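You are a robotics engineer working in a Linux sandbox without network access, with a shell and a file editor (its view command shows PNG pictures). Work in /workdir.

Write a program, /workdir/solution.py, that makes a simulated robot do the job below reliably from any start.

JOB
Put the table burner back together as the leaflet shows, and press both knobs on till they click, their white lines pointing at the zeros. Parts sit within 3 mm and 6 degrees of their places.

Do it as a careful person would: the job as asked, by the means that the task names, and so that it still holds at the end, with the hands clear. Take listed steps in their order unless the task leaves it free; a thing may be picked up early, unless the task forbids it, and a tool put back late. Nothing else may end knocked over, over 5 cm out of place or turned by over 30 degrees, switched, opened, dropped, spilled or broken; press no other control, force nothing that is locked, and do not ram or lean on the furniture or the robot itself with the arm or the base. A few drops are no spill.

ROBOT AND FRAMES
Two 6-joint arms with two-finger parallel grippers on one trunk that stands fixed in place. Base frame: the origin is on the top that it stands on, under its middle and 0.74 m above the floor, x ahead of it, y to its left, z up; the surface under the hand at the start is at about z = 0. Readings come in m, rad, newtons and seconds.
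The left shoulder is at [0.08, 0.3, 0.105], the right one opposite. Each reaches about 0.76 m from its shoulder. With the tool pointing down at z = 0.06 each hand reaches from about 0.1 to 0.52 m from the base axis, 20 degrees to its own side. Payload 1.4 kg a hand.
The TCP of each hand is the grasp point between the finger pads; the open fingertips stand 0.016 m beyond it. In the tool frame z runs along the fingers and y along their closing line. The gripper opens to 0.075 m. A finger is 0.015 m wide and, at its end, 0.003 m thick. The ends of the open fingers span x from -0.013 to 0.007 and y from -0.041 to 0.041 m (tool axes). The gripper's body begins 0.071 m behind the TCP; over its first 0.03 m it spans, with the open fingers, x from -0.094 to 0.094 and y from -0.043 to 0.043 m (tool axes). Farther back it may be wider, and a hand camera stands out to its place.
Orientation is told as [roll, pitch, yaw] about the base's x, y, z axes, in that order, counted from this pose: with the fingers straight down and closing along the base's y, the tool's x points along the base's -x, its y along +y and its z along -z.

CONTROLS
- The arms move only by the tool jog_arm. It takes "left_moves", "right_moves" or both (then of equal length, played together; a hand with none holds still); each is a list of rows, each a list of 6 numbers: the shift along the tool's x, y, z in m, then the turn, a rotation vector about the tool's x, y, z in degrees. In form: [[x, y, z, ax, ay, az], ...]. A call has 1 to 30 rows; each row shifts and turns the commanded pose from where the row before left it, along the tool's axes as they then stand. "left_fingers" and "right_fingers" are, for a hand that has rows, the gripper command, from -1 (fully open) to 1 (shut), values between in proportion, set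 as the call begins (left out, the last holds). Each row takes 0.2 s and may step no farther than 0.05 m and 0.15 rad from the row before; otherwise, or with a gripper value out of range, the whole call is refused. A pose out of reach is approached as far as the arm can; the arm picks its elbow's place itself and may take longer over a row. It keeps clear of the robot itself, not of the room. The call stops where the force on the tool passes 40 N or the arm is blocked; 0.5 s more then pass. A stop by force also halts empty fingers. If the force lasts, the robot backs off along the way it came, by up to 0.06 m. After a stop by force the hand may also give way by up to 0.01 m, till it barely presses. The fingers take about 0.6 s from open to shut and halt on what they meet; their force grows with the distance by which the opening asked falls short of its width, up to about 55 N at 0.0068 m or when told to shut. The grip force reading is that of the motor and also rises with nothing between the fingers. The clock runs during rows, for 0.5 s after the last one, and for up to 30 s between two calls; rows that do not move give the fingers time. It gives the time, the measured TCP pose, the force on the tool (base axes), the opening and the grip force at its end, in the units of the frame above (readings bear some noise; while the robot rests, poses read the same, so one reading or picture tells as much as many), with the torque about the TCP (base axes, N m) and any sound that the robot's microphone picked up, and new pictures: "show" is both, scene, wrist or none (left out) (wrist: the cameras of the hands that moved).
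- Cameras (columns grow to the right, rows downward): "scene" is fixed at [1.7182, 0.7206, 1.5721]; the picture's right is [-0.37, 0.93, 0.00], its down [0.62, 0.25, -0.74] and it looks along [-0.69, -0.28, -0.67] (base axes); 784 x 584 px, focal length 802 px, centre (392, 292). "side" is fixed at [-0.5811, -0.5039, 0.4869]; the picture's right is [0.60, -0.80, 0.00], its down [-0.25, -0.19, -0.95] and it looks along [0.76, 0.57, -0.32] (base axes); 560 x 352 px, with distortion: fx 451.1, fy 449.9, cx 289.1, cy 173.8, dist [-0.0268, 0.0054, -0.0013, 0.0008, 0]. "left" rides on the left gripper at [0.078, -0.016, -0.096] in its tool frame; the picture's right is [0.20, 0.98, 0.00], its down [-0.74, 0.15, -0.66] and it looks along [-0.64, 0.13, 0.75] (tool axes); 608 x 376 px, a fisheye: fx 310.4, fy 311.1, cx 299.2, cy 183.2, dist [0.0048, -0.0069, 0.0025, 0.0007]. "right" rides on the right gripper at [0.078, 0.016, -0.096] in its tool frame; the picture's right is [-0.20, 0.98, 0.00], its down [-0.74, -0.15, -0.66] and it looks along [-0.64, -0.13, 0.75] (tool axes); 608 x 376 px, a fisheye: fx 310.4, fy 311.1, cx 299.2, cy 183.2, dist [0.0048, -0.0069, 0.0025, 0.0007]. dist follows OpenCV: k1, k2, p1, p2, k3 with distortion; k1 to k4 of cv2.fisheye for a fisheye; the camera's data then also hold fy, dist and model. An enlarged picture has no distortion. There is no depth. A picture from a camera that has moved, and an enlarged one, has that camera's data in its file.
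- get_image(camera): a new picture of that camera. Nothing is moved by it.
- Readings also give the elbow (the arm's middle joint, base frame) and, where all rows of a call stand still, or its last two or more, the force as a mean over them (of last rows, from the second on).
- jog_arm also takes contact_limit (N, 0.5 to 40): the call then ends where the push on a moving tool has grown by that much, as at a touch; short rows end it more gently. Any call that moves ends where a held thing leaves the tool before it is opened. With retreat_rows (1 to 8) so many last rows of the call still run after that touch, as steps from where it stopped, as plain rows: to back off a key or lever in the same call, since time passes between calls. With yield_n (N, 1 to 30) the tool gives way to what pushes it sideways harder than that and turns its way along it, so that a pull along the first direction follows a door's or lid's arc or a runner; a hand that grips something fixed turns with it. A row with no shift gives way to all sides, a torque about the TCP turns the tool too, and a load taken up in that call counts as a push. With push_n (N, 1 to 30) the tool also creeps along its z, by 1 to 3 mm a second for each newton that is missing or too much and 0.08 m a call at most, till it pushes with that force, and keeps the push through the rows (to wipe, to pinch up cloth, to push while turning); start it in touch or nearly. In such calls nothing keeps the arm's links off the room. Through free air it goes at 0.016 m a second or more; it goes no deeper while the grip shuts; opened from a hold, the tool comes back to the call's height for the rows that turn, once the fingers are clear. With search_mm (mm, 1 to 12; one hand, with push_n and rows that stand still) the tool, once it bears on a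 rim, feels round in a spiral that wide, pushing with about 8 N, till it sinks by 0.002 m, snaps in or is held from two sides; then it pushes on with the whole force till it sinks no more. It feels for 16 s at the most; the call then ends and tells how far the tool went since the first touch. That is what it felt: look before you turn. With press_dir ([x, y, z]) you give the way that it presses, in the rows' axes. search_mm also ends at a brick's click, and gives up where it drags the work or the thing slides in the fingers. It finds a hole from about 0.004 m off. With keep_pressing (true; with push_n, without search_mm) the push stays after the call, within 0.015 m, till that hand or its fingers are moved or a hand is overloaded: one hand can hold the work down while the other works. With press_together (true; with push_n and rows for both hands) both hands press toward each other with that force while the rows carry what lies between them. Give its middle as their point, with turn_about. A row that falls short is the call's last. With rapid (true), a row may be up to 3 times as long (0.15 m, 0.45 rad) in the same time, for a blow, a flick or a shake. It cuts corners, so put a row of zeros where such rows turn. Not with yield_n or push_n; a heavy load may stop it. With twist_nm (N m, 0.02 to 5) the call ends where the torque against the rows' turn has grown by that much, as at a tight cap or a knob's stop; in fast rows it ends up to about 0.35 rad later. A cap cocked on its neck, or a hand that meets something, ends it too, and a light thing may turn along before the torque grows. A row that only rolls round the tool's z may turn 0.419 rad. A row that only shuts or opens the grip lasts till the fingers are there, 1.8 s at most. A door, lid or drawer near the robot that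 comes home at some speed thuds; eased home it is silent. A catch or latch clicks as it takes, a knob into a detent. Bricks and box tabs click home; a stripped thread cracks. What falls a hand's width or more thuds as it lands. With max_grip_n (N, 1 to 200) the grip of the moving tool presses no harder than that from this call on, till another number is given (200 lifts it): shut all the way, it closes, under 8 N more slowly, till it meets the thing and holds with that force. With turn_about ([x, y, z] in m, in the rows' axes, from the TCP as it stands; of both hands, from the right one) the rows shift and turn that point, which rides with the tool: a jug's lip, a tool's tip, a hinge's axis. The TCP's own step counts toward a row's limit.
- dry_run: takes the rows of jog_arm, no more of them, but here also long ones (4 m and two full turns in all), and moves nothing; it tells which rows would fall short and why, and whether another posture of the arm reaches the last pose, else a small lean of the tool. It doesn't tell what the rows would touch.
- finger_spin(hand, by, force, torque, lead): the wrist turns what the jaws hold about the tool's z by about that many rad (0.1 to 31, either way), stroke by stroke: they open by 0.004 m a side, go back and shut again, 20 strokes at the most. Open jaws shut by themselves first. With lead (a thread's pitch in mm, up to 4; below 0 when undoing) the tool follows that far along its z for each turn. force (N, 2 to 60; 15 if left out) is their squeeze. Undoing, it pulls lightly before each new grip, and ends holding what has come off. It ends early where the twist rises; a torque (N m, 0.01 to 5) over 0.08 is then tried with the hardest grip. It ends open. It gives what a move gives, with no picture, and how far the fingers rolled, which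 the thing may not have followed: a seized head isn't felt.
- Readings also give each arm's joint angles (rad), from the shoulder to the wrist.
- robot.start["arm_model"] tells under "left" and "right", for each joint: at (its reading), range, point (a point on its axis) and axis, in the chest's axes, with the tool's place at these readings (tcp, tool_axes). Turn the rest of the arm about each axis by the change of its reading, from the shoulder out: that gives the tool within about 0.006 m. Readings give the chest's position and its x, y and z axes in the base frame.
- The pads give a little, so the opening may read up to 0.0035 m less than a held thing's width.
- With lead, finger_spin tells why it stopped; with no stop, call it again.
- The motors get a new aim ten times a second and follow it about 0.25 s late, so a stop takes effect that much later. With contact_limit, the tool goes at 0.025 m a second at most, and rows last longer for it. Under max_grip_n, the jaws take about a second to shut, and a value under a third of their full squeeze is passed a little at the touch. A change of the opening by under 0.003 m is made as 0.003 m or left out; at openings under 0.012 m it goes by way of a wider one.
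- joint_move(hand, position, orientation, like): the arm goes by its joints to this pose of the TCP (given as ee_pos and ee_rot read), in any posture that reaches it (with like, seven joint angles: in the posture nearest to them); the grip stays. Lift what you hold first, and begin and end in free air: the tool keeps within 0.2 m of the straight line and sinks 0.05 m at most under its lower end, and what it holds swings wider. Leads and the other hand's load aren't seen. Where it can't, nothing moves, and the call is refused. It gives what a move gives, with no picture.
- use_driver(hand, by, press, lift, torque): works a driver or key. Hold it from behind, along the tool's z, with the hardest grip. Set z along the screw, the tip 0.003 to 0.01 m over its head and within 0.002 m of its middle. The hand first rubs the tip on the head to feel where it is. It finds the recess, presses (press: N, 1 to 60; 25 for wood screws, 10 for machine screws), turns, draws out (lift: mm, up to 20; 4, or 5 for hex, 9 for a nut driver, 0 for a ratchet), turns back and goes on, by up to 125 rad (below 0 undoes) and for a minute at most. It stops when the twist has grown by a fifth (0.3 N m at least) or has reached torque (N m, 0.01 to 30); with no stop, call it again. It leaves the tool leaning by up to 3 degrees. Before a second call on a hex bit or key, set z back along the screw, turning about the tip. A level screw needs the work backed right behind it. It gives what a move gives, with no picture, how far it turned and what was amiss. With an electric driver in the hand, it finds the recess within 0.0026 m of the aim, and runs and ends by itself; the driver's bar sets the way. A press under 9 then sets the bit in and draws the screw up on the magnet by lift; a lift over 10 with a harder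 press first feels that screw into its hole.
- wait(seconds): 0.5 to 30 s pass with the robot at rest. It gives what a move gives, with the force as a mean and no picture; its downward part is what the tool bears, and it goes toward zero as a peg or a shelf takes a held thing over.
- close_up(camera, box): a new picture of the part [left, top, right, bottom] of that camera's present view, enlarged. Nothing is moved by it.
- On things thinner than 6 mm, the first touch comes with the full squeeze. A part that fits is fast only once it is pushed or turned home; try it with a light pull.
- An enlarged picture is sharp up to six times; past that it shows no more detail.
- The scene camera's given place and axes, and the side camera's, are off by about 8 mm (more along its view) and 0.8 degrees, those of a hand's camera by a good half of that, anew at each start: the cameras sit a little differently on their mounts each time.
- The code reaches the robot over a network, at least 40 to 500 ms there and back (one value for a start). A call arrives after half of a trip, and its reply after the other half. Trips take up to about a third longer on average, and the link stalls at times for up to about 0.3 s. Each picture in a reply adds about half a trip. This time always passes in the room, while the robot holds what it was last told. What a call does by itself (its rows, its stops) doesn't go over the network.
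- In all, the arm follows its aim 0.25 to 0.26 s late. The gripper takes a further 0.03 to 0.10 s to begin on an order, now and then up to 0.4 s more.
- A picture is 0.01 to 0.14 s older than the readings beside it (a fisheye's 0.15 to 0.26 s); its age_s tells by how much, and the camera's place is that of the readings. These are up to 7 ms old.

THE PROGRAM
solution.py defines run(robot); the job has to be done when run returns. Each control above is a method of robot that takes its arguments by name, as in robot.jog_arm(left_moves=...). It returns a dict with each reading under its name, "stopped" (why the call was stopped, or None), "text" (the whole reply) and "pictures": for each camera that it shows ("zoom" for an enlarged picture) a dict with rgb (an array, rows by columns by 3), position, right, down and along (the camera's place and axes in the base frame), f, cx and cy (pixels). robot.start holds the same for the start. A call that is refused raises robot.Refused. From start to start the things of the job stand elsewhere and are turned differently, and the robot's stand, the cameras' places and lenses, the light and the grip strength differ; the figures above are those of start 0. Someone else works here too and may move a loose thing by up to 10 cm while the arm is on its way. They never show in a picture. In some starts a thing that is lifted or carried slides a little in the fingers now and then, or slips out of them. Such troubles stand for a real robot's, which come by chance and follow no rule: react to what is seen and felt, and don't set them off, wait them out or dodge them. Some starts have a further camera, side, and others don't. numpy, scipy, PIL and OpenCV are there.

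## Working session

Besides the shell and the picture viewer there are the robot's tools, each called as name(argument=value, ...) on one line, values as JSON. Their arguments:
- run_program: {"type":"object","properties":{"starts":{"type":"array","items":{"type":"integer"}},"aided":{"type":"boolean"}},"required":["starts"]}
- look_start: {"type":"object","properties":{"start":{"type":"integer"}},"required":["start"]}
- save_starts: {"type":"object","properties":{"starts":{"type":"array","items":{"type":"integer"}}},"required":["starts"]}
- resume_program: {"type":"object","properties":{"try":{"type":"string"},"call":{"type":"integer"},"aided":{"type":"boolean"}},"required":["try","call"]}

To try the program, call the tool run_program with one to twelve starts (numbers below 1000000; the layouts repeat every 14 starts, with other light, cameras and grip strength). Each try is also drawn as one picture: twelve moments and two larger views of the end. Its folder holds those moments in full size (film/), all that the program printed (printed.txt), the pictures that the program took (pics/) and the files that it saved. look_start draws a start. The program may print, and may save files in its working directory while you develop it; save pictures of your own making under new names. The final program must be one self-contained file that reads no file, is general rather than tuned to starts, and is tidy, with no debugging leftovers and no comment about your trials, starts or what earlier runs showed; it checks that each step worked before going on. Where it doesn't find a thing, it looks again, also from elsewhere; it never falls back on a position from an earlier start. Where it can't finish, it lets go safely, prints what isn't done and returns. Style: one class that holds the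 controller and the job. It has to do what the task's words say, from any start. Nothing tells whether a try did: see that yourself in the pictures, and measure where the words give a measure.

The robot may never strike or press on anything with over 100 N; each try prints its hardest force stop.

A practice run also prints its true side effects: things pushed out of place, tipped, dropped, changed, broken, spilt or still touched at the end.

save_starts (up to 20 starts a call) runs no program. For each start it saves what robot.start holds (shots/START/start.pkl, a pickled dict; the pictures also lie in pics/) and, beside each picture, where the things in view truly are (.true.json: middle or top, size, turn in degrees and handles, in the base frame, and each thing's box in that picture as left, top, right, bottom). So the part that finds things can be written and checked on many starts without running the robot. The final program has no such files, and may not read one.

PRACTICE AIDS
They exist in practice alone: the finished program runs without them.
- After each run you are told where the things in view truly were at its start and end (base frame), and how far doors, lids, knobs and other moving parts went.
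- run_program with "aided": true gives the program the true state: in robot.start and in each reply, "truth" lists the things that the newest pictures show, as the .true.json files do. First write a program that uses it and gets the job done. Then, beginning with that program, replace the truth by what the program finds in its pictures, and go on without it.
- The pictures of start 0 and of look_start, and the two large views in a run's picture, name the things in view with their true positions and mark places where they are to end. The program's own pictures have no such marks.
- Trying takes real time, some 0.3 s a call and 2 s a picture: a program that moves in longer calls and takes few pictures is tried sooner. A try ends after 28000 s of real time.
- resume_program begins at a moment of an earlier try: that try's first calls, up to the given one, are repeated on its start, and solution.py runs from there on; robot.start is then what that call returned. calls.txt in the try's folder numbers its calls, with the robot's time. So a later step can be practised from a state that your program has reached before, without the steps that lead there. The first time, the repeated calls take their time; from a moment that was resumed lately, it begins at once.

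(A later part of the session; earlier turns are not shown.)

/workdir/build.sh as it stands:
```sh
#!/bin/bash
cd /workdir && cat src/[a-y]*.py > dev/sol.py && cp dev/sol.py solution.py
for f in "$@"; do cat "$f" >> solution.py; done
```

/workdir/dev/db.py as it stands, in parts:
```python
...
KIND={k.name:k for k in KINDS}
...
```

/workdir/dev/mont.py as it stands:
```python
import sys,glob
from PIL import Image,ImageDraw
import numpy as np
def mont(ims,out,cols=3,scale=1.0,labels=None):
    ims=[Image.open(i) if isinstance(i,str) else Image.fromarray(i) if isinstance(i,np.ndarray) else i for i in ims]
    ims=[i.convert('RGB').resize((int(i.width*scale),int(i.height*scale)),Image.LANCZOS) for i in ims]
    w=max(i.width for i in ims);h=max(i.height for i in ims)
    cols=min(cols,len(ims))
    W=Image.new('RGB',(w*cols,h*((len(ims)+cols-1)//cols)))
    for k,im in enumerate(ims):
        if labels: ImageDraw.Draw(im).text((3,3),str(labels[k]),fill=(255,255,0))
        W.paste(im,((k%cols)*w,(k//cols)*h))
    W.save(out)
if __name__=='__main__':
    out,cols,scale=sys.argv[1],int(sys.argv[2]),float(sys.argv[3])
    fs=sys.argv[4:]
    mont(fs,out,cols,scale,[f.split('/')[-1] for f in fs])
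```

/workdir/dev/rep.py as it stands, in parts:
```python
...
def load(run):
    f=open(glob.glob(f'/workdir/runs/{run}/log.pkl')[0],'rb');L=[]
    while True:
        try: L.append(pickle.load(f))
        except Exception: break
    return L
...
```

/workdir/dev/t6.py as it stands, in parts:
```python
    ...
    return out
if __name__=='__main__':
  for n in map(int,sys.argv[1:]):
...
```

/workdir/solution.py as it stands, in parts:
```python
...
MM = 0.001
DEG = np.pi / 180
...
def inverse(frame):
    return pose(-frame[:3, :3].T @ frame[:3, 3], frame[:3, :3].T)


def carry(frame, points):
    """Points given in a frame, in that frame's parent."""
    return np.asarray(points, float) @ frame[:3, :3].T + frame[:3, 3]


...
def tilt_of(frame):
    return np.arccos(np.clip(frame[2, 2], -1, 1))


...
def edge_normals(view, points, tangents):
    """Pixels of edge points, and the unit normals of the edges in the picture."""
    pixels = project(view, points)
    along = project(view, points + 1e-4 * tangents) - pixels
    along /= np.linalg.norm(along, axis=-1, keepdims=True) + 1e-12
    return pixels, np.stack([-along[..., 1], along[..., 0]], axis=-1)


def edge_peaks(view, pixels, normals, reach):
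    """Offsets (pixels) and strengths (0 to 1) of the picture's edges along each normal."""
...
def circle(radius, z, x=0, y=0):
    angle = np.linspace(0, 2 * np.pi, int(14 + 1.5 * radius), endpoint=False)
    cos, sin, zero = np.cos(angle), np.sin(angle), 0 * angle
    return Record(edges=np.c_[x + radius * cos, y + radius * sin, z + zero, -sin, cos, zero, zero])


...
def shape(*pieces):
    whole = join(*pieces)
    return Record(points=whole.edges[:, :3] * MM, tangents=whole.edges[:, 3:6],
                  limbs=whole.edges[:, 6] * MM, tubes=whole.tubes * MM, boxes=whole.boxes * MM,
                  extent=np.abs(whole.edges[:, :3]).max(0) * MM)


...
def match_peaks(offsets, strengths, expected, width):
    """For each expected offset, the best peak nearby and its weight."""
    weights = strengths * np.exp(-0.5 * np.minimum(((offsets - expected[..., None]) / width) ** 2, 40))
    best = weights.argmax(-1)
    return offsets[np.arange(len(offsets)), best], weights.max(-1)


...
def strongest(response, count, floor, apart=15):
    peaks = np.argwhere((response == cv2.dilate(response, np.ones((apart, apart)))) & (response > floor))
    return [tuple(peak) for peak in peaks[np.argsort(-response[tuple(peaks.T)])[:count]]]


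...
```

```bash
cd /workdir; cat src/i_plan.py src/j_work.py
```

```text
    # ------------------------------------------------------------ planning

    @staticmethod
    def hover(kind, grip):
        """How far over its grip a hand is clear of the part."""
        return kind.height - grip.tip + 12 * MM

    def strain(self, arm, tool, hover):
        """The cost of reaching a pose from above; it is higher near poses at which something went wrong."""
        spare = self.spare(arm, drawn_back(tool, hover))
        if spare > 0:
            spare = min(spare, self.spare(arm, tool))
        if spare <= 0:
            return np.inf
        likeness = sum(np.exp(-(((tool - other) / [0.7, 0.7, 0.7, 25 * MM]) ** 2).sum()) for other in self.mishaps)
        return 0.1 / spare + 2 * likeness * (1 + likeness)

    def squeeze(self, arm, tool, grip, part, in_seat=False):
        """The cost of having the open hand close to other things; seats leave room for the fingertips."""
        points = hand_points(arm, grip.opening)
        ends, points = points[:, 2], carry(tool, points)
        gap = min((self.gap(points, part) + 10 * MM * in_seat * (ends > 5 * MM)).min(),
                  (points[:, 2] - TRAY_FLOOR + 12 * MM * (ends > -10 * MM)).min())
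        if gap < 2 * MM:
            return np.inf
        rims = [max(2 * MM, clearance(TRAY, tray, points).min()) for tray in self.trays]
        return sum((5 * MM / each) ** 2 for each in [gap] + rims)

    def holds(self, part, frame, in_seat=False, among=None):
        """For each hand and grip, or those of the given holds, the best tool pose for a part at this pose."""
        result = []
        pairs = product(self.arms, part.kind.grips) if among is None else [(hold.arm, hold.grip) for hold in among]
        for arm, grip in pairs:
            tools = [frame @ spin @ grip.pose for spin in part.kind.turns if grip.firm or not in_seat]
            strains = [self.strain(arm, tool, self.hover(part.kind, grip)) + grip.cost / 2 for tool in tools]
            best = Record(arm=arm, grip=grip, tool=None, cost=np.inf)
            for index in np.argsort(strains):
                if strains[index] < best.cost:
                    cost = strains[index] + self.squeeze(arm, tools[index], grip, part, in_seat)
                    if cost < best.cost:
                        best.tool, best.cost = tools[index], cost
            if best.cost < np.inf:
                result.append(best)
        return sorted(result, key=lambda hold: hold.cost)

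    @staticmethod
    def cheapest(part, picks, places, seat=None):
        """The move by the hand and grip that do best at both ends; its cost is infinite if there is none."""
        moves = [Record(part=part, seat=seat, arm=pick.arm, grip=pick.grip, pick=pick.tool, place=place.tool,
                        cost=pick.cost + place.cost)
                 for pick, place in product(picks, places) if pick.arm is place.arm and pick.grip is place.grip]
        return min(moves, key=lambda move: move.cost, default=Record(cost=np.inf))

    def free_spots(self, part, near, suits=lambda spot: True):
        """Some poses, as near a point as may be, at which a part stands on bare ground and clear of all else."""
        feet = [arm.foot for arm in self.arms] + [np.zeros(3)]
        heights = find_bare_ground(self.surveys, self.trays, feet)
        kind, places = part.kind, GROUND[::3, ::3].reshape(-1, 3)
        yaws = [0] if kind.round else yaw_of(part.pose) + np.arange(0, kind.period - DEG, 30 * DEG)
        taken, spots = [], []
        for place in places[np.argsort(np.linalg.norm(places - near, axis=1))[:3000]]:
            if len(taken) == 7 or any(np.linalg.norm(place - other) < 40 * MM for other in taken):
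                continue
            found = []
            for yaw in yaws:
                hull = carry(level_pose(place, yaw), kind.hull)
                height = sample(heights, ground_cells(hull[hull[:, 2] < 15 * MM])).max()
                if (np.isfinite(height) and self.gap(hull + UP * height, part).min() > 12 * MM
                        and np.linalg.norm(hull[:, None] - feet, axis=-1).min() > 0.095 + kind.radius / 3
                        and suits(level_pose(place, yaw))):
                    found.append(level_pose(place + UP * height, yaw))
            taken, spots = taken + [place] * bool(found), spots + found
        return spots

    @staticmethod
    def crowding(part, kind, frame):
        """How near a part, once it is lifted a little, comes to one of a kind at a pose."""
        top = part.kind.hull * [1, 1, 0] + UP * (part.kind.height + 3 * MM)
        return clearance(kind.shape, frame, carry(part.pose, top)).min()

    def free_seats(self, kind):
        return without(kind.seats, *(part.seat for part in self.fitted))

    def plan(self, kind):
        """The next move for a kind of part: to a free seat, part of the way there, or of what stands in the way."""
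        seats = self.free_seats(kind)
        parts = self.stock(kind, len(seats))
        picks = [self.holds(part, part.pose) for part in parts]
        places = [self.holds(parts[0], self.burner() @ seat, in_seat=True) for seat in seats]
        costs = np.array([[min(self.cheapest(None, pick, place).cost, 6) for place in places] for pick in picks])
        order = min(permutations(range(len(seats))), key=lambda order: costs[range(len(seats)), order].sum())
        index = np.argmin(costs[range(len(seats)), order] - [200 * part.pose[2, 3].round(2) for part in parts])
        part, pick, place = parts[index], picks[index], places[order[index]]
        moves = [self.cheapest(part, pick, place, seats[order[index]])]
        if moves[0].cost > 6:
            moves += self.relays(part, pick, place) + self.turnings(part)
        for other in without(self.loose, part):
            room = self.crowding(part, other.kind, other.pose)
            if room < 1 * MM:
                moves = self.clearings(other, part) or moves
                break
            if room < 40 * MM and min(move.cost for move in moves) > 12:
                moves += self.clearings(other, part)
        move = min(moves, key=lambda move: move.cost)
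        if move.cost == np.inf:
            self.miss(part, "can't be taken to its place")
        return move

    def relays(self, part, picks, places):
        """Moves that put a part down again, to be taken on by the other hand or in another grip."""
        between = (self.arms[0].foot + self.arms[1].foot) / 2 + (0.08, 0, 0)
        moves = []
        for spot in self.free_spots(part, between) + self.free_spots(part, part.pose[:3, 3])[:12]:
            moves.append(self.cheapest(part, picks, self.holds(part, spot, among=picks[:8])))
            if moves[-1].cost < np.inf:
                moves[-1].cost += self.cheapest(part, self.holds(part, spot, among=places[:8]), places).cost + 1
        return moves

    def clearings(self, part, wanted):
        """Moves that take a part out of the way of the wanted one."""
        picks, room = self.holds(part, part.pose), self.crowding(wanted, part.kind, part.pose) + 25 * MM
        spots = self.free_spots(part, part.pose[:3, 3], lambda spot: self.crowding(wanted, part.kind, spot) > room)
        moves = [self.cheapest(part, picks, self.holds(part, spot, among=picks[:8])) for spot in spots]
        moves = [move for move in moves if move.cost < np.inf]
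        for move in moves:
            spot = move.place @ move.grip.hold
            move.cost += 10 + 5 * distance(spot, part.pose) + sum(
                self.crowding(other, part.kind, spot) < 15 * MM for other in without(self.loose, part))
        return moves

    def turnings(self, part):
        """Moves that pick up an overturned part, for the other hand to take it the right way round."""
        among = [Record(arm=arm, grip=grip) for arm in self.arms for grip in part.kind.rim_grips]
        return [Record(part=part, arm=hold.arm, grip=hold.grip, pick=hold.tool, place=None,
                       cost=8 + hold.cost + 20 * (1 + hold.tool[2, 2]))
                for hold in self.holds(part, part.pose, among=among)]

    def meeting(self, giver, taker, grips):
        """The poses of both hands, tip to tip between the arms, at which one best takes the other's part."""
        def swept(arm, grip):
            return np.vstack([hand_points(arm, grip.width), hand_points(arm, grip.opening)])

        hand, takes = KDTree(swept(giver, giver.grip)), []
        for grip, spin in product(grips, giver.load.kind.turns):
            offset = giver.hold @ spin @ grip.pose
            room = hand.query(carry(offset, swept(taker, grip)))[0].min()
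            takes.append(Record(grip=grip, offset=offset, cost=grip.cost / 4 + (12 * MM / (room + 0.1 * MM)) ** 2))
        middle, best = (giver.foot + taker.foot) / 2, Record(cost=np.inf)
        for take in sorted(takes, key=lambda take: take.cost)[:12]:
            axes = Rotation.align_vectors([(0, giver.side, 0)], [take.offset[:3, 2] - UP])[0].as_matrix()
            for ahead, angle in product((0.12, 0.2, 0.28), range(0, 360, 15)):
                give = pose(middle + (ahead, 0, 0.23), turn([0, angle * DEG, 0]) @ axes)
                cost = take.cost + sum(self.strain(arm, backed(tool, length), 0) for length in (0, 70 * MM)
                                       for arm, tool in ((giver, give), (taker, give @ take.offset)))
                if cost < best.cost:
                    best = Record(give=give, take=give @ take.offset, grip=take.grip, cost=cost)
        if best.cost == np.inf:
            raise RuntimeError("the hands can't meet")
        return best

    # ------------------------------------------------------------ working

    def approach(self, arm, tool, opening=None):
        """Travels to a pose, or as far over it as is clear of all that stands on the table."""
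        outline = self.outline(arm, opening or self.opening(arm))
        self.travel(arm, self.raised(arm, stance_of(arm, tool), outline, 0.07), opening)

    def aim(self, move, view, spread):
        """Measures the part that is to be picked up, and corrects the move's grip by it."""
        part, kind, planned = move.part, move.part.kind, move.pick @ move.grip.hold
        seen = sight(view, kind, part.pose, spread, self.screens(view, part), any_yaw=True)
        if seen.score < GOOD_PART:
            self.miss(part, "isn't where it was seen before")
        part.pose = levelled(seen.pose, 3.5 * DEG)
        tool = turned_like(kind, part.pose, planned) @ move.grip.pose
        cost = self.strain(move.arm, tool, self.hover(kind, move.grip)) + self.squeeze(move.arm, tool, move.grip, part)
        if cost == np.inf or np.linalg.norm(turn_vector(inverse(move.pick) @ tool)) > 15 * DEG:
            raise RuntimeError(f"the {kind.name} needs another grip")
        move.pick = tool

    def shut(self, arm, grip):
        """Shuts the fingers, and tells whether they stop at the grip's width."""
        self.set_fingers(arm, 0)
        return abs(self.opening(arm) + 0.8 * MM - grip.width) < 3.5 * MM

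    def pick_up(self, move):
        arm, grip, kind = move.arm, move.grip, move.part.kind
        hover = self.hover(kind, grip)
        self.approach(arm, drawn_back(move.pick, hover + 15 * MM), grip.opening)
        view = self.survey(arm)
        move.part = next((part for part in self.rivals(move.part) if part.kind is kind), None)
        if move.part is None:
            raise RuntimeError(f"another part was taken for the {kind.name}")
        self.aim(move, view, spread_of((6, 6, 3), (2, 2, 4)))
        self.settle(arm, drawn_back(move.pick, hover), 2 * MM)
        self.aim(move, self.look(arm, carry(move.part.pose, kind.hull)), spread_of(2.5, (2, 2, 3)))
        self.follow(arm, [drawn_back(move.pick, hover - 7 * MM)])
        if self.lower(arm, move.pick) > 3.5 * MM:
            self.follow(arm, [drawn_back(move.pick, hover)], 10 * MM)
            raise RuntimeError(f"the fingers didn't get down to the {kind.name}")
        if not self.shut(arm, grip):
            self.set_fingers(arm, grip.opening)
            self.follow(arm, [drawn_back(move.pick, hover)], 10 * MM)
            raise RuntimeError(f"the fingers missed the {kind.name}")
        arm.load, arm.grip, arm.hold = move.part, grip, grip.hold
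        self.loose = without(self.loose, move.part)

    def let_go(self, arm):
        """Opens the fingers a little and lifts them off the part, which then counts as loose."""
        part, tool = arm.load, self.tool(arm)
        part.pose, arm.load = levelled(tool @ arm.hold, 45 * DEG), None
        self.loose.append(part)
        self.set_fingers(arm, self.opening(arm) + 10 * MM)
        self.follow(arm, [drawn_back(tool, self.hover(part.kind, arm.grip))] * 2, 10 * MM)
        self.loosen(arm)
        return part

    def put_down(self, arm, tool):
        """Sets the held part on the ground where the planned grip would have it at this tool pose."""
        spot = tool @ arm.grip.hold
        self.approach(arm, shifted(tool, UP * 25 * MM))
        self.sight_load(self.look(arm, carry(self.tool(arm) @ arm.hold, arm.load.kind.hull)))
        tool = spot @ inverse(arm.hold)
        self.settle(arm, shifted(tool, UP * 18 * MM), 2 * MM)
        self.lower(arm, shifted(tool, -UP * 5 * MM))
        self.let_go(arm)

    def put_aside(self, arm):
        """Sets the held part down near where it came from: upright, or else back as it lay."""
        part, among = arm.load, [Record(arm=arm, grip=arm.grip)]
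        holds = [hold for spot in self.free_spots(part, part.pose[:3, 3])
                 for hold in self.holds(part, spot, among=among)] or self.holds(part, part.pose, among=among)
        if not holds:
            raise RuntimeError(f"there is no room to put the {part.kind.name} down")
        self.put_down(arm, min(holds, key=lambda hold: hold.cost + 10 * distance(hold.tool, part.pose)).tool)

    def hand_over(self, giver, grips=None):
        """Passes an overturned part to the other hand, which takes it from its upper side."""
        taker, part = without(self.arms, giver)[0], giver.load
        meeting = self.meeting(giver, taker, grips or [grip for grip in part.kind.grips if grip.firm])
        self.travel(giver, meeting.give)
        self.go(taker, backed(meeting.take, 70 * MM), meeting.grip.opening)
        taken = self.take_over(taker, meeting.grip, part.kind, self.tool(giver) @ giver.hold)
        if taken:
            giver.load, taker.load, taker.grip, taker.hold = None, part, meeting.grip, meeting.grip.hold
            part.pose = level_pose(taker.foot + (0.2, -0.1 * taker.side, 0))
        empty, grip, tool = (giver, giver.grip, meeting.give) if taken else (taker, meeting.grip, meeting.take)
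        self.set_fingers(empty, grip.opening)
        self.follow(empty, [backed(self.tool(empty), 15 * MM), backed(tool, 70 * MM)], 10 * MM)
        self.park(empty)
        if not taken:
            self.mishaps.append(meeting.take)
            raise RuntimeError(f"the {taker.hand} hand didn't get the {part.kind.name} from the other")

    def take_over(self, arm, grip, kind, frame):
        """Closes in by sight on a part that is held out at about this pose, and tells whether it was gripped."""
        for length, spread in ((40 * MM, spread_of(7, 3)), (18 * MM, spread_of(3, 2)), (0, spread_of(2, 2))):
            seen = sight(self.look(arm, carry(frame, kind.hull)), kind, frame, spread)
            if seen.score < GOOD_PART:
                return False
            frame = turned_like(kind, seen.pose, self.tool(arm) @ grip.hold)
            self.settle(arm, backed(frame @ grip.pose, length), 1 * MM)
        return self.shut(arm, grip)

    def seating_tool(self, arm, seat, height):
        """The tool pose that has the held part this high over its seat."""
        seated = turned_like(arm.load.kind, self.burner() @ seat, self.tool(arm) @ arm.hold)
        return shifted(seated, UP * height) @ inverse(arm.hold)

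    def misfit(self, kind, seat, frame):
        """The twist from a seat to a part at this pose."""
        return pose_twist(inverse(turned_like(kind, self.burner() @ seat, frame)) @ frame)

    def measure(self, arm, seat):
        """Looks at the held part and the burner, and gives the twist from the seat to the part."""
        kind = arm.load.kind
        view = self.look_at_seat(arm, kind, seat)
        if not self.sight_load(view):
            raise RuntimeError(f"the {kind.name} can't be made out in the hand")
        if not (self.sight_burner(view) or self.sight_burner(self.look(arm))):
            raise RuntimeError("the burner can't be made out")
        return self.misfit(kind, seat, self.tool(arm) @ arm.hold)

    def press(self, arm, force, **options):
        """Presses straight down and eases off again, and tells whether something clicked."""
        down = (-self.tool(arm)[2, :3]).tolist()
        self.jog(arm, np.zeros((10, 6)), push_n=force, press_dir=down, **options)
        heard = str(self.reading.get("heard"))
        self.jog(arm, np.zeros((8, 6)), push_n=2, press_dir=down)
        self.loosen(arm)
        return "snap" in heard or "click" in heard

    def insert(self, arm, seat):
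        """Lines the held part up and sinks it into its seat, and tells whether it went in."""
        kind = arm.load.kind
        for _ in range(3):
            self.settle(arm, self.seating_tool(arm, seat, kind.depth + 5 * MM))
            if np.all(np.abs(self.measure(arm, seat)) < spread_of((1.2, 1.2, 99), 2)):
                break
        self.follow(arm, [self.seating_tool(arm, seat, kind.depth + 1.5 * MM)])
        self.lower(arm, self.seating_tool(arm, seat, kind.depth - 2.5 * MM))
        if kind is KNOB:
            return self.press(arm, 30) or self.press(arm, 30, search_mm=5) or self.measure(arm, seat)[2] < 1.5 * MM
        self.lower(arm, self.seating_tool(arm, seat, -2 * MM))
        entered = min(kind.depth - 2 * MM, 5 * MM)
        if self.measure(arm, seat)[2] < entered:
            return True
        self.press(arm, 8, search_mm=4)
        return self.measure(arm, seat)[2] < entered

    def put_in(self, move):
        arm, seat, kind = move.arm, move.seat, move.part.kind
        self.approach(arm, shifted(move.place, UP * (kind.depth + 20 * MM)))
        self.measure(arm, seat)
        if not any(self.insert(arm, seat) for _ in range(2)):
            raise RuntimeError(f"the {kind.name} didn't go home")
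        part = self.let_go(arm)
        part.seat, self.loose = seat, without(self.loose, part)
        self.fitted.append(part)
        if not self.sits_right(arm, part):
            self.unchecked.append(part)
        if not self.due():
            self.unchecked += self.uppermost()

    def sits_right(self, arm, part):
        """Whether a hand's camera shows a fitted part in its seat."""
        view = self.look_at_seat(arm, part.kind, part.seat)
        if not (self.sight_burner(view) or self.sight_burner(self.look(arm))):
            return False
        seated = turned_like(part.kind, self.burner() @ part.seat, part.pose)
        seen = sight(self.locate(view), part.kind, seated, spread_of(2, 3), self.screens(view, part))
        misfit = self.misfit(part.kind, part.seat, seen.pose)
        return seen.score > GOOD_PART and np.all(np.abs(misfit) < spread_of(2.8, (2.5, 2.5, 5)))

    def review(self, part):
        """Looks at a fitted part from several sides; if it isn't in its seat, it has to be fitted again."""
        right = any(self.sits_right(arm, part) for arm in self.overlooks(part.pose))
        self.unchecked = without(self.unchecked, part)
        if not right:
            self.miss(part, "doesn't sit right")

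    def carry_out(self, move):
        """Makes a move, and remembers the pose at which it goes wrong, if it does."""
        attempted = move.pick
        try:
            self.pick_up(move)
            if move.place is None:
                return self.hand_over(move.arm)
            attempted = move.place
            return self.put_down(move.arm, move.place) if move.seat is None else self.put_in(move)
        except RuntimeError:
            self.mishaps.append(attempted)
            raise

    def due(self):
        """The kinds of the parts still to be fitted, in their order."""
        return [kind for kind in KINDS for _ in self.free_seats(kind)]

    def step(self):
        """Does the one thing that is needed next."""
        for arm in self.arms:
            if not arm.calibrated:
                return self.calibrate(arm)
            if arm.load:
                return self.put_aside(arm)
        if self.unchecked:
            return self.review(self.unchecked[0])
        return self.carry_out(self.plan(self.due()[0]))

    def attempt(self, action, *arguments):
        try:
            action(*arguments)
        except (RuntimeError, ValueError, self.robot.Refused) as setback:
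            print(f"Setback: {setback}.")

    def withdraw(self, arm):
        """Lets a part that is still held down onto what is under it, and takes the hand clear of the work."""
        if arm.load:
            self.lower(arm, shifted(self.tool(arm), -UP * (self.tool(arm) @ arm.hold)[2, 3]))
            self.let_go(arm)
        self.park(arm)

    def work(self):
        most, stalled = 0, 0
        try:
            while (self.due() or self.unchecked) and stalled < PATIENCE:
                self.attempt(self.step)
                most, stalled = (len(self.fitted), 0) if len(self.fitted) > most else (most, stalled + 1)
        finally:
            for arm in self.arms:
                if arm.load:
                    self.attempt(self.put_aside, arm)
                self.attempt(self.withdraw, arm)
            undone = [f"{kind.name} not fitted" for kind in self.due()]
            undone += [f"{part.kind.name} not checked" for part in self.unchecked]
            print("Not done: " + ", ".join(undone) + "." if undone else "The burner is put together.")


def run(robot):
    BurnerJob(robot).work()
```

```bash
cd /workdir/dev; cat w_flip.py; cat c16.py; cat pics.py; cat mm.py; cat db.py; cat mkcache.py; cat w_log.py; cat w_run.py; ls cache; cat ed.py
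```

```text
def lay_over(job,kind,lean):
    part=job.stock(kind,1)[0]
    h=job.holds(part,part.pose)[0]
    job.pick_up(Record(part=part,arm=h.arm,grip=h.grip,pick=h.tool));part=h.arm.load
    job.hand_over(h.arm,[g for g in kind.rim_grips if abs(tilt_of(g.pose@pose(axes=TOOL_DOWN))/DEG-lean)<1])
    b=without(job.arms,h.arm)[0];hs=[]
    for spot in job.free_spots(part,part.pose[:3,3]):
        f=level_pose((0,0,0),yaw_of(spot))@pose(axes=TOOL_DOWN@b.grip.hold[:3,:3])
        f=shifted(f,spot[:3,3]-UP*carry(f,kind.hull)[:,2].min())
        hs+=job.holds(part,f,among=[Record(arm=b,grip=b.grip)])
    job.put_down(b,min(hs,key=lambda h:h.cost).tool)
    return part

def run(robot):
    global print
    r=LogRobot(robot);p=print
    print=lambda *a:p(r.n,*a)
    job=BurnerJob(r)
    for a in job.arms: job.calibrate(a)
    for kind in (CAPS[1],CROWNS[1],BODIES[1],KNOB,CAPS[0],CROWNS[0],BODIES[0]):
        try:
            print(kind.name);part=lay_over(job,kind,180);print('laid over')
            for a in job.overlooks(part.pose): job.look(a)
            job.carry_out(min(job.turnings(part),key=lambda m:m.cost));print('handed back')
        except Exception: print(_tb.format_exc()[-200:])
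        for a in job.arms:
            if a.load: job.attempt(job.put_aside,a)
    for a in job.arms: job.attempt(job.withdraw,a)
"""cache of all sight() calls outside find_parts in a dev run (its own run function). c16.py run"""
import sys,pickle,inspect
from tr import *
run=sys.argv[1];m=module(run);L=load(run);R=Replay(L);V=[];W=[]
m.LogRobot=lambda r:r
o=m.sight
def si(view,kind,guess,spread,screens=(),any_yaw=False):
    r=o(view,kind,guess,spread,screens,any_yaw);who=sys._getframe(1).f_code.co_name
    if who in('aim','take_over','sits_right'):
        V.append(dict(n=R.n,who=who,view={k:x for k,x in vars(view).items() if k not in('arm','tone','strayed')},kind=kind.name,guess=guess,pose=r.pose,score=r.score,screens=screens))
        print(R.n,who,kind.name,round(r.score,2),'tilt',round(tilt_of(r.pose)/DEG),f1(pose_twist(inverse(guess)@r.pose)/U))
    return r
m.sight=si
ol=m.BurnerJob.look
def look(self,arm,points=None):
    v=ol(self,arm,points)
    if points is None and arm.calibrated: W.append(dict(n=R.n,view={k:x for k,x in vars(v).items() if k not in('arm','tone')},burner=self.burner(),truth=L[R.n][2].get('truth')))
    return v
m.BurnerJob.look=look
m.print=lambda *a:print('PRINT',*[str(x)[-80:] for x in a])
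try: m.run(R)
except End as e: print('end',e)
pickle.dump((V,W),open(f'cache/si_{run}.pkl','wb'))
for i,(n,kw,r) in enumerate(L):
    if n=='jog_arm' and ('leant' in r['text'] or 'out of reach' in r['text'] or (r['stopped'] and 'contact_limit' not in kw)): print(i,r['text'][-250:] if not r['stopped'] else r['stopped'])
"""montage of logged pictures. usage: pics.py scale cols RUN:n,n,.. RUN:n.."""
from rep import *
import sys
ims=[];lab=[]
for a in sys.argv[3:]:
    run,ns=a.split(':');L=load(run)
    for n in map(int,ns.split(',')):
        ims.append(list(dec(L[n][2])['pictures'].values())[0]['rgb']);lab.append(f'{run}:{n}')
mont(ims,'o.png',int(sys.argv[2]),float(sys.argv[1]),lab)
"""mm.py out cols height files..."""
import sys,cv2,numpy as np
out,cols,h=sys.argv[1],int(sys.argv[2]),int(sys.argv[3]);ims=[]
for f in sys.argv[4:]:
    im=cv2.imread(f);im=cv2.resize(im,(int(im.shape[1]*h/im.shape[0]),h),interpolation=cv2.INTER_AREA);cv2.putText(im,f.split('/')[-1][:9],(4,16),0,.55,(0,0,255),2);ims.append(im)
rows=[np.hstack(ims[k:k+cols]) for k in range(0,len(ims),cols)];w=max(r.shape[1] for r in rows)
cv2.imwrite(out,np.vstack([np.pad(r,((0,0),(0,w-r.shape[1]),(0,0))) for r in rows]))
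from rep import *
KIND={k.name:k for k in KINDS}
def items(pat='*'):
    out=[]
    for f in sorted(glob.glob(f'/workdir/dev/cache/{pat}.pkl')): out+=pickle.load(open(f,'rb'))
    return out
def vw(o):
    v=Record(**o['view']);v.rgb=cv2.imdecode(o['png'],1)
    v.tone=np.log(cv2.GaussianBlur(v.rgb.astype(np.float32),(0,0),.7)+20);v.mask=hand_mask(v,v.tool,v.opening);return v
def tag(o): return f"{o['run'].replace('_start','_')}:{o['view']['n']}"
"""Replays runs and stores located views (aim, load, inspect, survey) with the truth. usage: mkcache.py RUN..."""
import sys,io,contextlib
from tr import *
import tr
def slim(v):
    d={k:x for k,x in vars(v).items() if k not in('rgb','tone','mask','arm','ground','strayed')};d['hand']=v.arm.hand;return d
def make(run):
    m=module(run);L=load(run);R=Replay(L);job=m.BurnerJob(R);out=[]
    olook=job.look
    def look(*a,**k):
        v=olook(*a,**k);v.n=R.n;job.lastview=v;return v
    job.look=look
    def ctx(): return dict(burner=job.burner(),fitted=[(p.kind.name,p.seat) for p in job.fitted],loose=[(p.kind.name,p.pose) for p in job.loose])
    def hook(name,f):
        o=getattr(job,name)
        def w(*a,**k):
            pre=dict(hold=[x.hold for x in job.arms],load=[x.load and x.load.kind.name for x in job.arms]);r=None
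            try:
                r=o(*a,**k);return r
            finally:
                try: out.append({**f(r,pre,*a,**k),**ctx(),'what':name})
                except Exception as e: pass
        setattr(job,name,w)
    hook('aim',lambda r,pre,mv,v,sp:dict(view=slim(v),kind=mv.part.kind.name,pose=mv.part.pose,ok=any(p is mv.part for p in job.loose)))
    hook('sight_load',lambda r,pre,v:dict(view=slim(v),kind=pre['load'][v.arm.hand=='right'],before=pre['hold'][v.arm.hand=='right'],hold=v.arm.hold,ok=r))
    hook('sits_right',lambda r,pre,arm,p:dict(view=slim(job.lastview),ok=r,kind=p.kind.name,seat=p.seat,pose=p.pose))
    hook('survey',lambda r,pre,arm:dict(view=slim(r)))
    m.print=lambda *a:None
    try: job.work()
    except (End,RuntimeError): pass
    for o in out:
        n=o['view']['n'];o['png']=list(L[n][2]['pictures'].values())[0]['rgb'];o['run']=run
        j=n
        while L[j][0]!='jog_arm': j-=1
        o['truth']=L[j][2].get('truth')
    pickle.dump(out,open(f'cache/{run}.pkl','wb'));print(run,len(out))
for run in sys.argv[1:]: make(run)


import pickle as _pickle, sys as _sys, time as _time, traceback as _tb
class LogRobot:
    def __init__(s, robot):
        s._r=robot; s.start=robot.start; s.Refused=robot.Refused; s.f=open('log.pkl','wb'); s.n=0
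        s._put('start',{},robot.start)
    def _put(s,name,kw,r):
        r=dict(r)
        if r.get('pictures'):
            r['pictures']={k:{**p,'rgb':cv2.imencode('.png',np.asarray(p['rgb']),[cv2.IMWRITE_PNG_COMPRESSION,1])[1]} for k,p in r['pictures'].items()}
        _pickle.dump((name,kw,r),s.f); s.f.flush()
    def __getattr__(s,name):
        def call(**kw):
            r=getattr(s._r,name)(**kw); s.n+=1; s._put(name,kw,r); return r
        return call

def run(robot):
    global print
    r=LogRobot(robot);p=print
    print=lambda *a:p(r.n,*a)
    try: BurnerJob(r).work()
    except Exception: print(_tb.format_exc()[-900:])
010_start0.pkl
010_start1.pkl
010_start13.pkl
010_start3.pkl
010_start5.pkl
010_start6.pkl
010_start7.pkl
010_start9.pkl
si_016_start0.pkl
si_016_start5.pkl
sv_014_start31.pkl
sv_014_start37.pkl
def sub(path, old, new):
    path='/workdir/src/'+path;s=open(path).read(); assert s.count(old)==1,(path,old,s.count(old)); open(path,'w').write(s.replace(old,new))
def between(path, start, end, new):
    path='/workdir/src/'+path;s=open(path).read(); a=s.index(start); b=s.index(end,a) if end else len(s); open(path,'w').write(s[:a]+new+s[b:])
```

```bash
cd /workdir/dev; export OMP_NUM_THREADS=1 OPENBLAS_NUM_THREADS=1; cat rep.py; ls ../runs | tr '\n' ' '; python pics.py 0.62 4 016_start5:129,216,302,424,514,602 016_start0:136,292; df -h /workdir | tail -1
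```

```text
from sol import *
import pickle,glob,time
from mont import mont
np.set_printoptions(linewidth=200,suppress=True,precision=2)
U=spread_of(1,1)
def load(run):
    f=open(glob.glob(f'/workdir/runs/{run}/log.pkl')[0],'rb');L=[]
    while True:
        try: L.append(pickle.load(f))
        except Exception: break
    return L
def dec(r):
    r=dict(r)
    if r.get('pictures'): r['pictures']={k:{**p,'rgb':cv2.imdecode(p['rgb'],1)} for k,p in r['pictures'].items()}
    return r
class End(BaseException): pass
class Replay:
    """Answers pictures in order; every jog between pictures is answered loosely."""
    Refused=KeyError
    def __init__(s,L): s.L=L;s.n=0;s.start=dec(L[0][2])
    def __getattr__(s,name):
        def call(**kw):
            s.n+=1
            if s.n>=len(s.L) or s.L[s.n][0]!=name: raise End(s.n,name)
            return dec(s.L[s.n][2])
        return call
def view_at(job,L,i):
    name,kw,r=L[i];j=i
    while L[j][0] not in('jog_arm','start'): j-=1
    job.reading=L[j][2];arm=[a for a in job.arms if a.hand==kw['camera']][0]
    view=make_view(list(dec(r)['pictures'].values())[0])
    view.arm, view.opening, view.joints = arm, job.opening(arm), joints_of(arm, job.read_tool(arm))
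    view.mount = pose(arm.mount[:3,3],(inverse(job.read_tool(arm)) @ view.read)[:3,:3])
    return job.locate(view)
def draw(view,items,im=None,scale=1):
    im=cv2.resize(view.rgb,None,fx=scale,fy=scale,interpolation=cv2.INTER_CUBIC) if im is None else im
    for model,frame,col,*label in items:
        p,_=visible_edges(view,model,frame)
        for u,v in (project(view,p)+.5)*scale-.5: cv2.circle(im,(int(round(u)),int(round(v))),0 if scale==1 else 1,col,-1)
        if label:
            u,v=project(view,frame[:3,3])*scale;cv2.putText(im,label[0],(int(u)-25,int(v)),0,.4,(255,255,0),1,cv2.LINE_AA)
    return im
002_start13 003_start13 004_start13 005_start13 006_start2 006_start7 007_start2 008_start1 008_start4 008_start9 009_start13 009_start2 010_start0 010_start1 010_start13 010_start3 010_start5 010_start6 010_start7 010_start9 011_start1 011_start10 011_start11 011_start12 011_start3 011_start4 011_start7 011_start8 012_start1 013_start14 013_start15 013_start16 013_start19 013_start20 013_start23 013_start24 013_start25 013_start27 014_start23 014_start29 014_start31 014_start34 014_start35 014_start37 014_start38 014_start39 014_start40 014_start9 015_start100 015_start101 015_start102 015_start103 015_start104 015_start105 015_start106 015_start107 015_start108 015_start109 015_start110 015_start111 016_start0 016_start5 /dev/vda        252G  7.5G   74G  10% /
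```

View /workdir/dev/o.png

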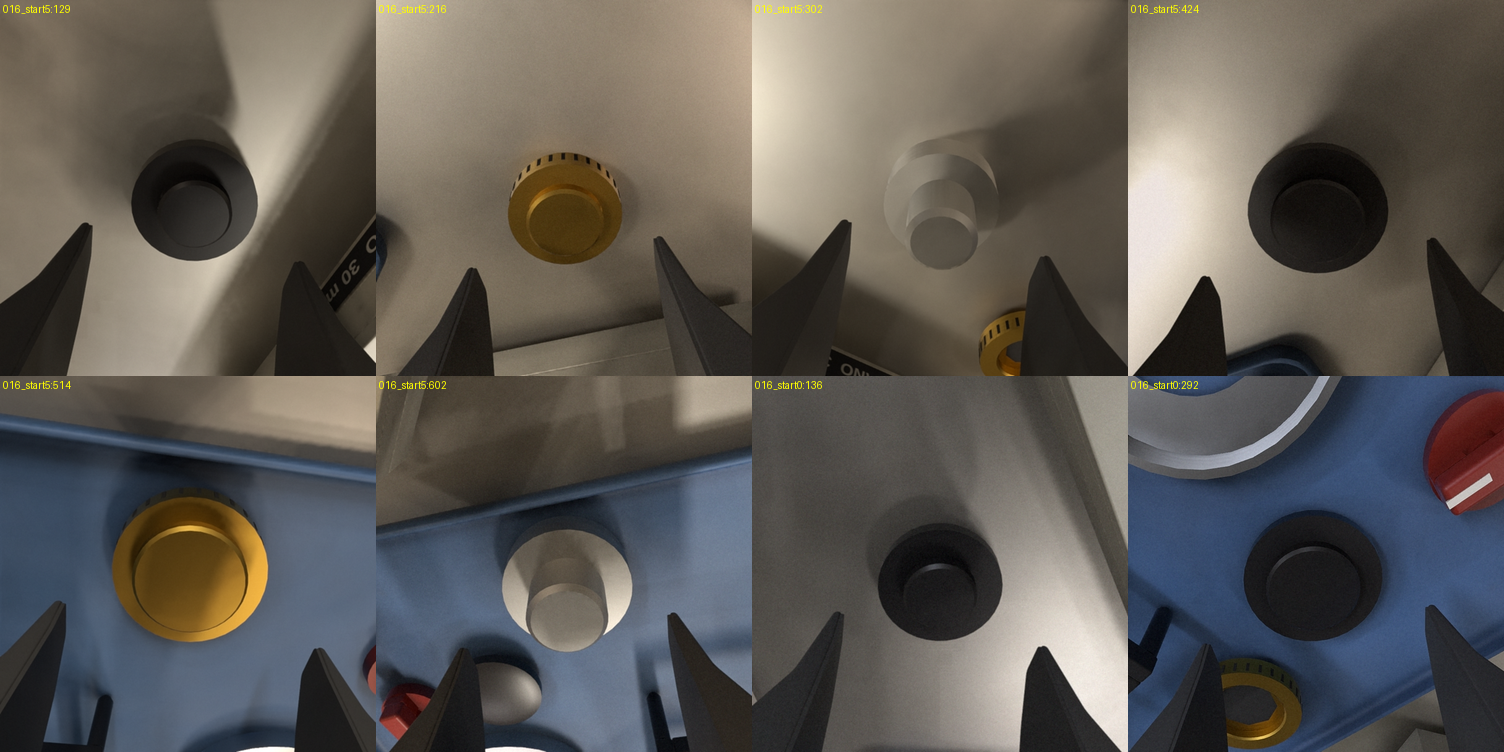

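```bash
cd /workdir; ./build.sh >/dev/null; cat dev/src_015/[a-y]*.py > solution.py; cd dev; export OMP_NUM_THREADS=1 OPENBLAS_NUM_THREADS=1
cat > u1.py <<'E'
from db import *
def sv(o):
    v=Record(**o['view']);v.tone=np.log(cv2.GaussianBlur(v.rgb.astype(np.float32),(0,0),.7)+20);return v
def all16():
    out=[]
    for s in (5,0):
        V,W=pickle.load(open(f'cache/si_016_start{s}.pkl','rb'))
        for o in V: o['run']=s;out.append(o)
    return out
if __name__=='__main__':
  ims=[];lab=[]
  for o in all16():
    if (o['run'],o['n']) in [(5,129),(5,216),(5,302),(5,424),(5,514),(5,602),(0,136),(0,292)]:
        v=sv(o);k=KIND[o['kind']];f=inverse(v.camera)@o['pose']
        print(o['run'],o['n'],o['kind'],o['score'],o['pose'][:3,3]/MM,tilt_of(o['pose'])/DEG)
        rs=np.arange(8,31,.2);zs=np.arange(-2,10,.2);M=np.zeros((len(zs),len(rs)))
        for i,z in enumerate(zs):
            for j,r in enumerate(rs):
                c=shape(circle(r,z));p=carry(f,c.points);t=c.tangents@f[:3,:3].T
                px,nm=edge_normals(v,p,t);of,st=edge_peaks(v,px,nm,3)
                M[i,j]=match_peaks(of,st,np.zeros(len(p)),.7)[1].mean()
        pk=strongest(M.astype(np.float32),6,.12,5)
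        print([(round(rs[j],1),round(zs[i],1),round(M[i,j],2)) for i,j in pk])
E
python u1.py 2>&1 | sed 's/np.float64//g'
```

```text
5 129 small burner cap 0.8010874930269043 [203.26 144.63  13.07] 179.85409053689295
[((23.0), (6.2), (0.82)), ((13.4), (1.0), (0.65)), ((12.2), (-0.2), (0.52)), ((24.2), (8.2), (0.37)), ((13.4), (6.0), (0.28)), ((11.6), (-2.0), (0.26))]
5 216 small flame crown 0.776038828090769 [ 168.18 -109.97   14.79] 179.82932273010852
[((23.0), (5.0), (0.83)), ((14.0), (-0.6), (0.62)), ((15.4), (0.4), (0.59)), ((24.2), (6.8), (0.41)), ((16.0), (2.6), (0.39)), ((15.6), (4.2), (0.38))]
5 302 small burner body 0.4915345640493933 [180.79 169.35  35.42] 179.38109449525066
[((10.0), (-0.0), (0.5)), ((12.2), (2.2), (0.44)), ((9.0), (-2.0), (0.17)), ((13.6), (4.6), (0.16)), ((12.4), (4.4), (0.13))]
5 424 large burner cap 0.8214398913339857 [ 154.96 -119.72   13.45] 179.82142486479444
[((29.0), (6.2), (0.81)), ((19.4), (1.0), (0.57)), ((18.2), (-0.2), (0.48)), ((30.4), (8.2), (0.4)), ((19.6), (5.4), (0.32)), ((19.2), (6.6), (0.32))]
5 514 large flame crown 0.7600390201686785 [334.86 322.64  19.61] 178.88568959166463
[((29.0), (5.0), (0.8)), ((21.4), (0.6), (0.65)), ((20.2), (-1.2), (0.64)), ((20.0), (-0.6), (0.64)), ((22.0), (2.8), (0.37)), ((21.6), (3.8), (0.33))]
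5 602 large burner body 0.7106184611448709 [ 360.39 -203.43   39.68] 179.39744643104146
[((15.6), (2.2), (0.63)), ((13.6), (-0.2), (0.63)), ((17.8), (5.4), (0.23)), ((13.6), (5.8), (0.21)), ((14.0), (5.2), (0.2)), ((15.8), (6.6), (0.19))]
0 136 small burner cap 0.8323580800474335 [396.77 216.11  12.77] 179.3495666853863
[((23.0), (6.2), (0.86)), ((13.4), (1.0), (0.57)), ((12.2), (-0.6), (0.38)), ((24.4), (8.4), (0.38)), ((21.8), (4.4), (0.36)), ((12.8), (2.6), (0.35))]
0 292 large burner cap 0.7846423406418259 [ 253.55 -203.85   16.68] 179.95661230379653
[((29.0), (6.2), (0.82)), ((19.4), (1.0), (0.66)), ((30.2), (8.2), (0.42)), ((18.2), (-0.6), (0.39)), ((19.6), (5.2), (0.38)), ((19.2), (6.6), (0.35))]
```

```bash
cd /workdir/dev; export OMP_NUM_THREADS=1 OPENBLAS_NUM_THREADS=1
cat > u2.py <<'E'
from u1 import *
for s in (0,5):
  V,W=pickle.load(open(f'cache/si_016_start{s}.pkl','rb'))
  L=load(f'016_start{s}')
  print(s,[o['n'] for o in W])
  for o in W[:1]: print(o['truth'][:2] if o['truth'] else None)
E
python u2.py; python pics.py 1 2 016_start0:195,198,201,205 2>&1 | tail -1
```

```text
0 [87, 125, 128, 131, 134, 144, 157, 195, 198, 201, 205, 211, 240, 243, 281, 284, 287, 290, 330, 338, 377, 380, 383, 386]
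[{'name': 'table burner', 'centre': [0.29, 0.1, 0.033], 'size': [0.32, 0.21, 0.065], 'yaw': -60.0, 'tilt': 0, 'foot_top_z': [0.0, 0.065]}, {'name': 'drip ring', 'centre': [0.241, 0.541, 0.011], 'size': [0.102, 0.102, 0.013], 'yaw': -98.0, 'tilt': 0, 'foot_top_z': [0.004, 0.017]}]
5 [78, 118, 121, 124, 127, 167, 205, 208, 211, 214, 252, 291, 294, 297, 300, 339, 374, 412, 415, 418, 421, 464, 503, 506, 509, 512, 556, 591, 594, 597, 600]
[{'name': 'table burner', 'centre': [0.321, 0.044, 0.033], 'size': [0.32, 0.21, 0.065], 'yaw': -130.0, 'tilt': 0, 'foot_top_z': [0.0, 0.065]}, {'name': 'drip ring', 'centre': [0.246, 0.455, 0.011], 'size': [0.102, 0.102, 0.013], 'yaw': -86.0, 'tilt': 0, 'foot_top_z': [0.004, 0.017]}]
```

View /workdir/dev/o.png

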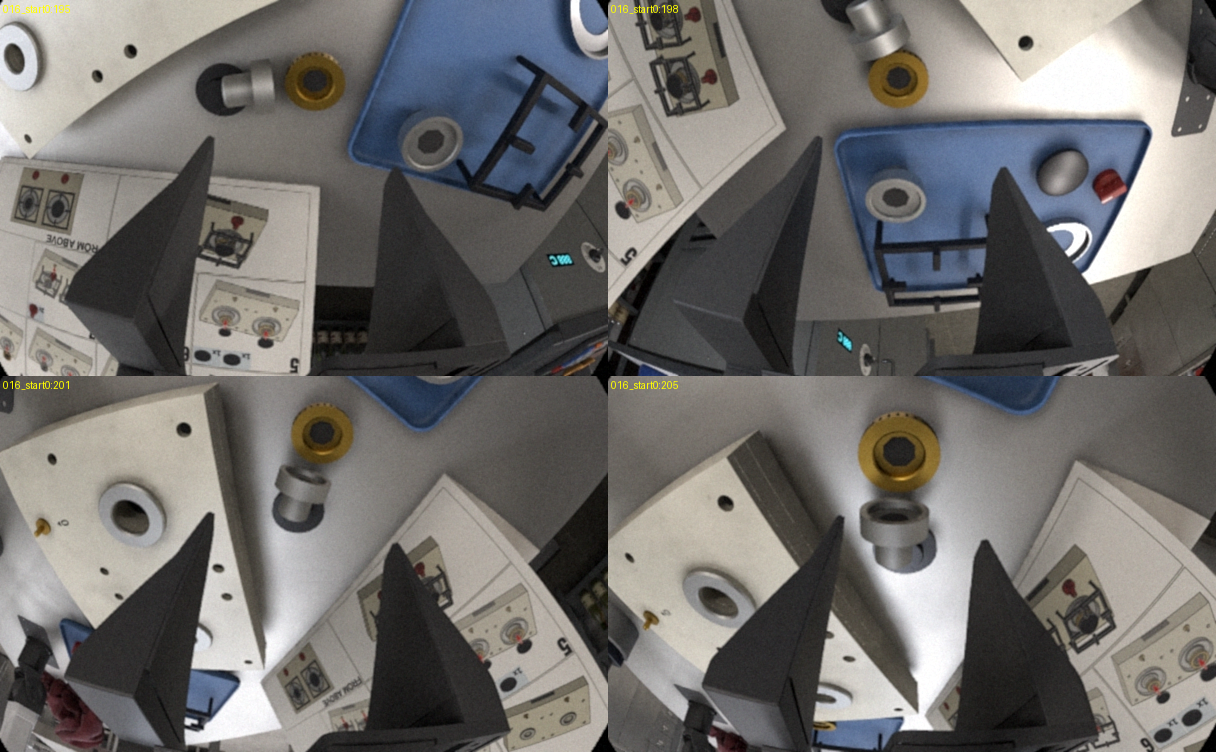

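```bash
cd /workdir/dev; export OMP_NUM_THREADS=1 OPENBLAS_NUM_THREADS=1
cat > u2.py <<'E'
from u1 import *
for s in (0,5):
  V,W=pickle.load(open(f'cache/si_016_start{s}.pkl','rb'))
  for o in W:
    t=[(x['name'][:14],x['centre'],x['tilt']) for x in o['truth'] or [] if x['tilt']>30 and 'leaf' not in x['name']]
    if t: print(s,o['n'],t)
E
python u2.py
```

```text
Traceback (most recent call last):
  File "/workdir/dev/u2.py", line 5, in <module>
    t=[(x['name'][:14],x['centre'],x['tilt']) for x in o['truth'] or [] if x['tilt']>30 and 'leaf' not in x['name']]
                                                                           ~^^^^^^^^
KeyError: 'tilt'
```

```bash
cd /workdir/dev; export OMP_NUM_THREADS=1 OPENBLAS_NUM_THREADS=1; sed -i "s/x\['tilt'\]>30/x.get('tilt',0)>30/" u2.py; python u2.py | sed 's/burner //; s/flame //'; (nohup python mkcache.py 014_start23 014_start29 014_start31 014_start34 014_start35 > mk1.log 2>&1 &) ; (nohup python mkcache.py 014_start37 014_start38 014_start39 014_start40 014_start9 > mk2.log 2>&1 &)
```

```text
0 125 [('small c', [0.409, 0.214, 0.007], 180)]
0 128 [('small c', [0.409, 0.214, 0.007], 180)]
0 131 [('small c', [0.409, 0.214, 0.007], 180)]
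0 134 [('small c', [0.409, 0.214, 0.007], 180)]
0 144 [('small c', [0.404, 0.215, 0.007], 180)]
0 157 [('small c', [0.404, 0.215, 0.007], 180)]
0 195 [('small b', [0.393, 0.238, 0.024], 100), ('small burner c', [0.404, 0.215, 0.007], 180)]
0 198 [('small b', [0.393, 0.238, 0.024], 100), ('small burner c', [0.404, 0.215, 0.007], 180)]
0 201 [('small b', [0.393, 0.238, 0.024], 100), ('small burner c', [0.404, 0.215, 0.007], 180)]
0 205 [('small b', [0.393, 0.238, 0.024], 100), ('small burner c', [0.404, 0.215, 0.007], 180)]
0 211 [('small b', [0.393, 0.238, 0.024], 100), ('small burner c', [0.404, 0.215, 0.007], 180)]
0 240 [('small b', [0.393, 0.238, 0.024], 100), ('small burner c', [0.404, 0.215, 0.007], 180)]
0 243 [('small b', [0.393, 0.238, 0.024], 100), ('small burner c', [0.404, 0.215, 0.007], 180)]
0 281 [('large c', [0.262, -0.203, 0.011], 180), ('small burner b', [0.393, 0.238, 0.024], 100), ('small burner c', [0.404, 0.215, 0.007], 180)]
0 284 [('large c', [0.262, -0.203, 0.011], 180), ('small burner b', [0.393, 0.238, 0.024], 100), ('small burner c', [0.404, 0.215, 0.007], 180)]
0 287 [('large c', [0.262, -0.203, 0.011], 180), ('small burner b', [0.393, 0.238, 0.024], 100), ('small burner c', [0.404, 0.215, 0.007], 180)]
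0 290 [('large c', [0.262, -0.203, 0.011], 180), ('small burner b', [0.393, 0.238, 0.024], 100), ('small burner c', [0.404, 0.215, 0.007], 180)]
0 330 [('small b', [0.393, 0.238, 0.024], 100), ('small burner c', [0.404, 0.215, 0.007], 180)]
0 338 [('small b', [0.393, 0.238, 0.024], 100), ('small burner c', [0.404, 0.215, 0.007], 180)]
0 377 [('large b', [0.27, -0.216, 0.026], 169), ('small burner b', [0.393, 0.238, 0.024], 100), ('small burner c', [0.404, 0.215, 0.007], 180)]
0 380 [('large b', [0.27, -0.216, 0.026], 169), ('small burner b', [0.393, 0.238, 0.024], 100), ('small burner c', [0.404, 0.215, 0.007], 180)]
0 383 [('large b', [0.27, -0.216, 0.026], 169), ('small burner b', [0.393, 0.238, 0.024], 100), ('small burner c', [0.404, 0.215, 0.007], 180)]
0 386 [('large b', [0.27, -0.216, 0.026], 169), ('small burner b', [0.393, 0.238, 0.024], 100), ('small burner c', [0.404, 0.215, 0.007], 180)]
5 118 [('small c', [0.186, 0.144, 0.007], 180)]
5 121 [('small c', [0.186, 0.144, 0.007], 180)]
5 124 [('small c', [0.186, 0.144, 0.007], 180)]
5 127 [('small c', [0.186, 0.144, 0.007], 180)]
5 205 [('small cr', [0.149, -0.112, 0.008], 180)]
5 208 [('small cr', [0.149, -0.112, 0.008], 180)]
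5 211 [('small cr', [0.149, -0.112, 0.008], 180)]
5 214 [('small cr', [0.149, -0.112, 0.008], 180)]
5 412 [('large c', [0.135, -0.121, 0.007], 180)]
5 415 [('large c', [0.135, -0.121, 0.007], 180)]
5 418 [('large c', [0.135, -0.121, 0.007], 180)]
5 421 [('large c', [0.135, -0.121, 0.007], 180)]
5 503 [('large cr', [0.32, 0.318, 0.012], 180)]
5 506 [('large cr', [0.32, 0.318, 0.012], 180)]
5 509 [('large cr', [0.32, 0.318, 0.012], 180)]
5 512 [('large cr', [0.32, 0.318, 0.012], 180)]
5 591 [('large b', [0.343, -0.206, 0.022], 180)]
5 594 [('large b', [0.343, -0.206, 0.022], 180)]
5 597 [('large b', [0.343, -0.206, 0.022], 180)]
5 600 [('large b', [0.343, -0.206, 0.022], 180)]
```

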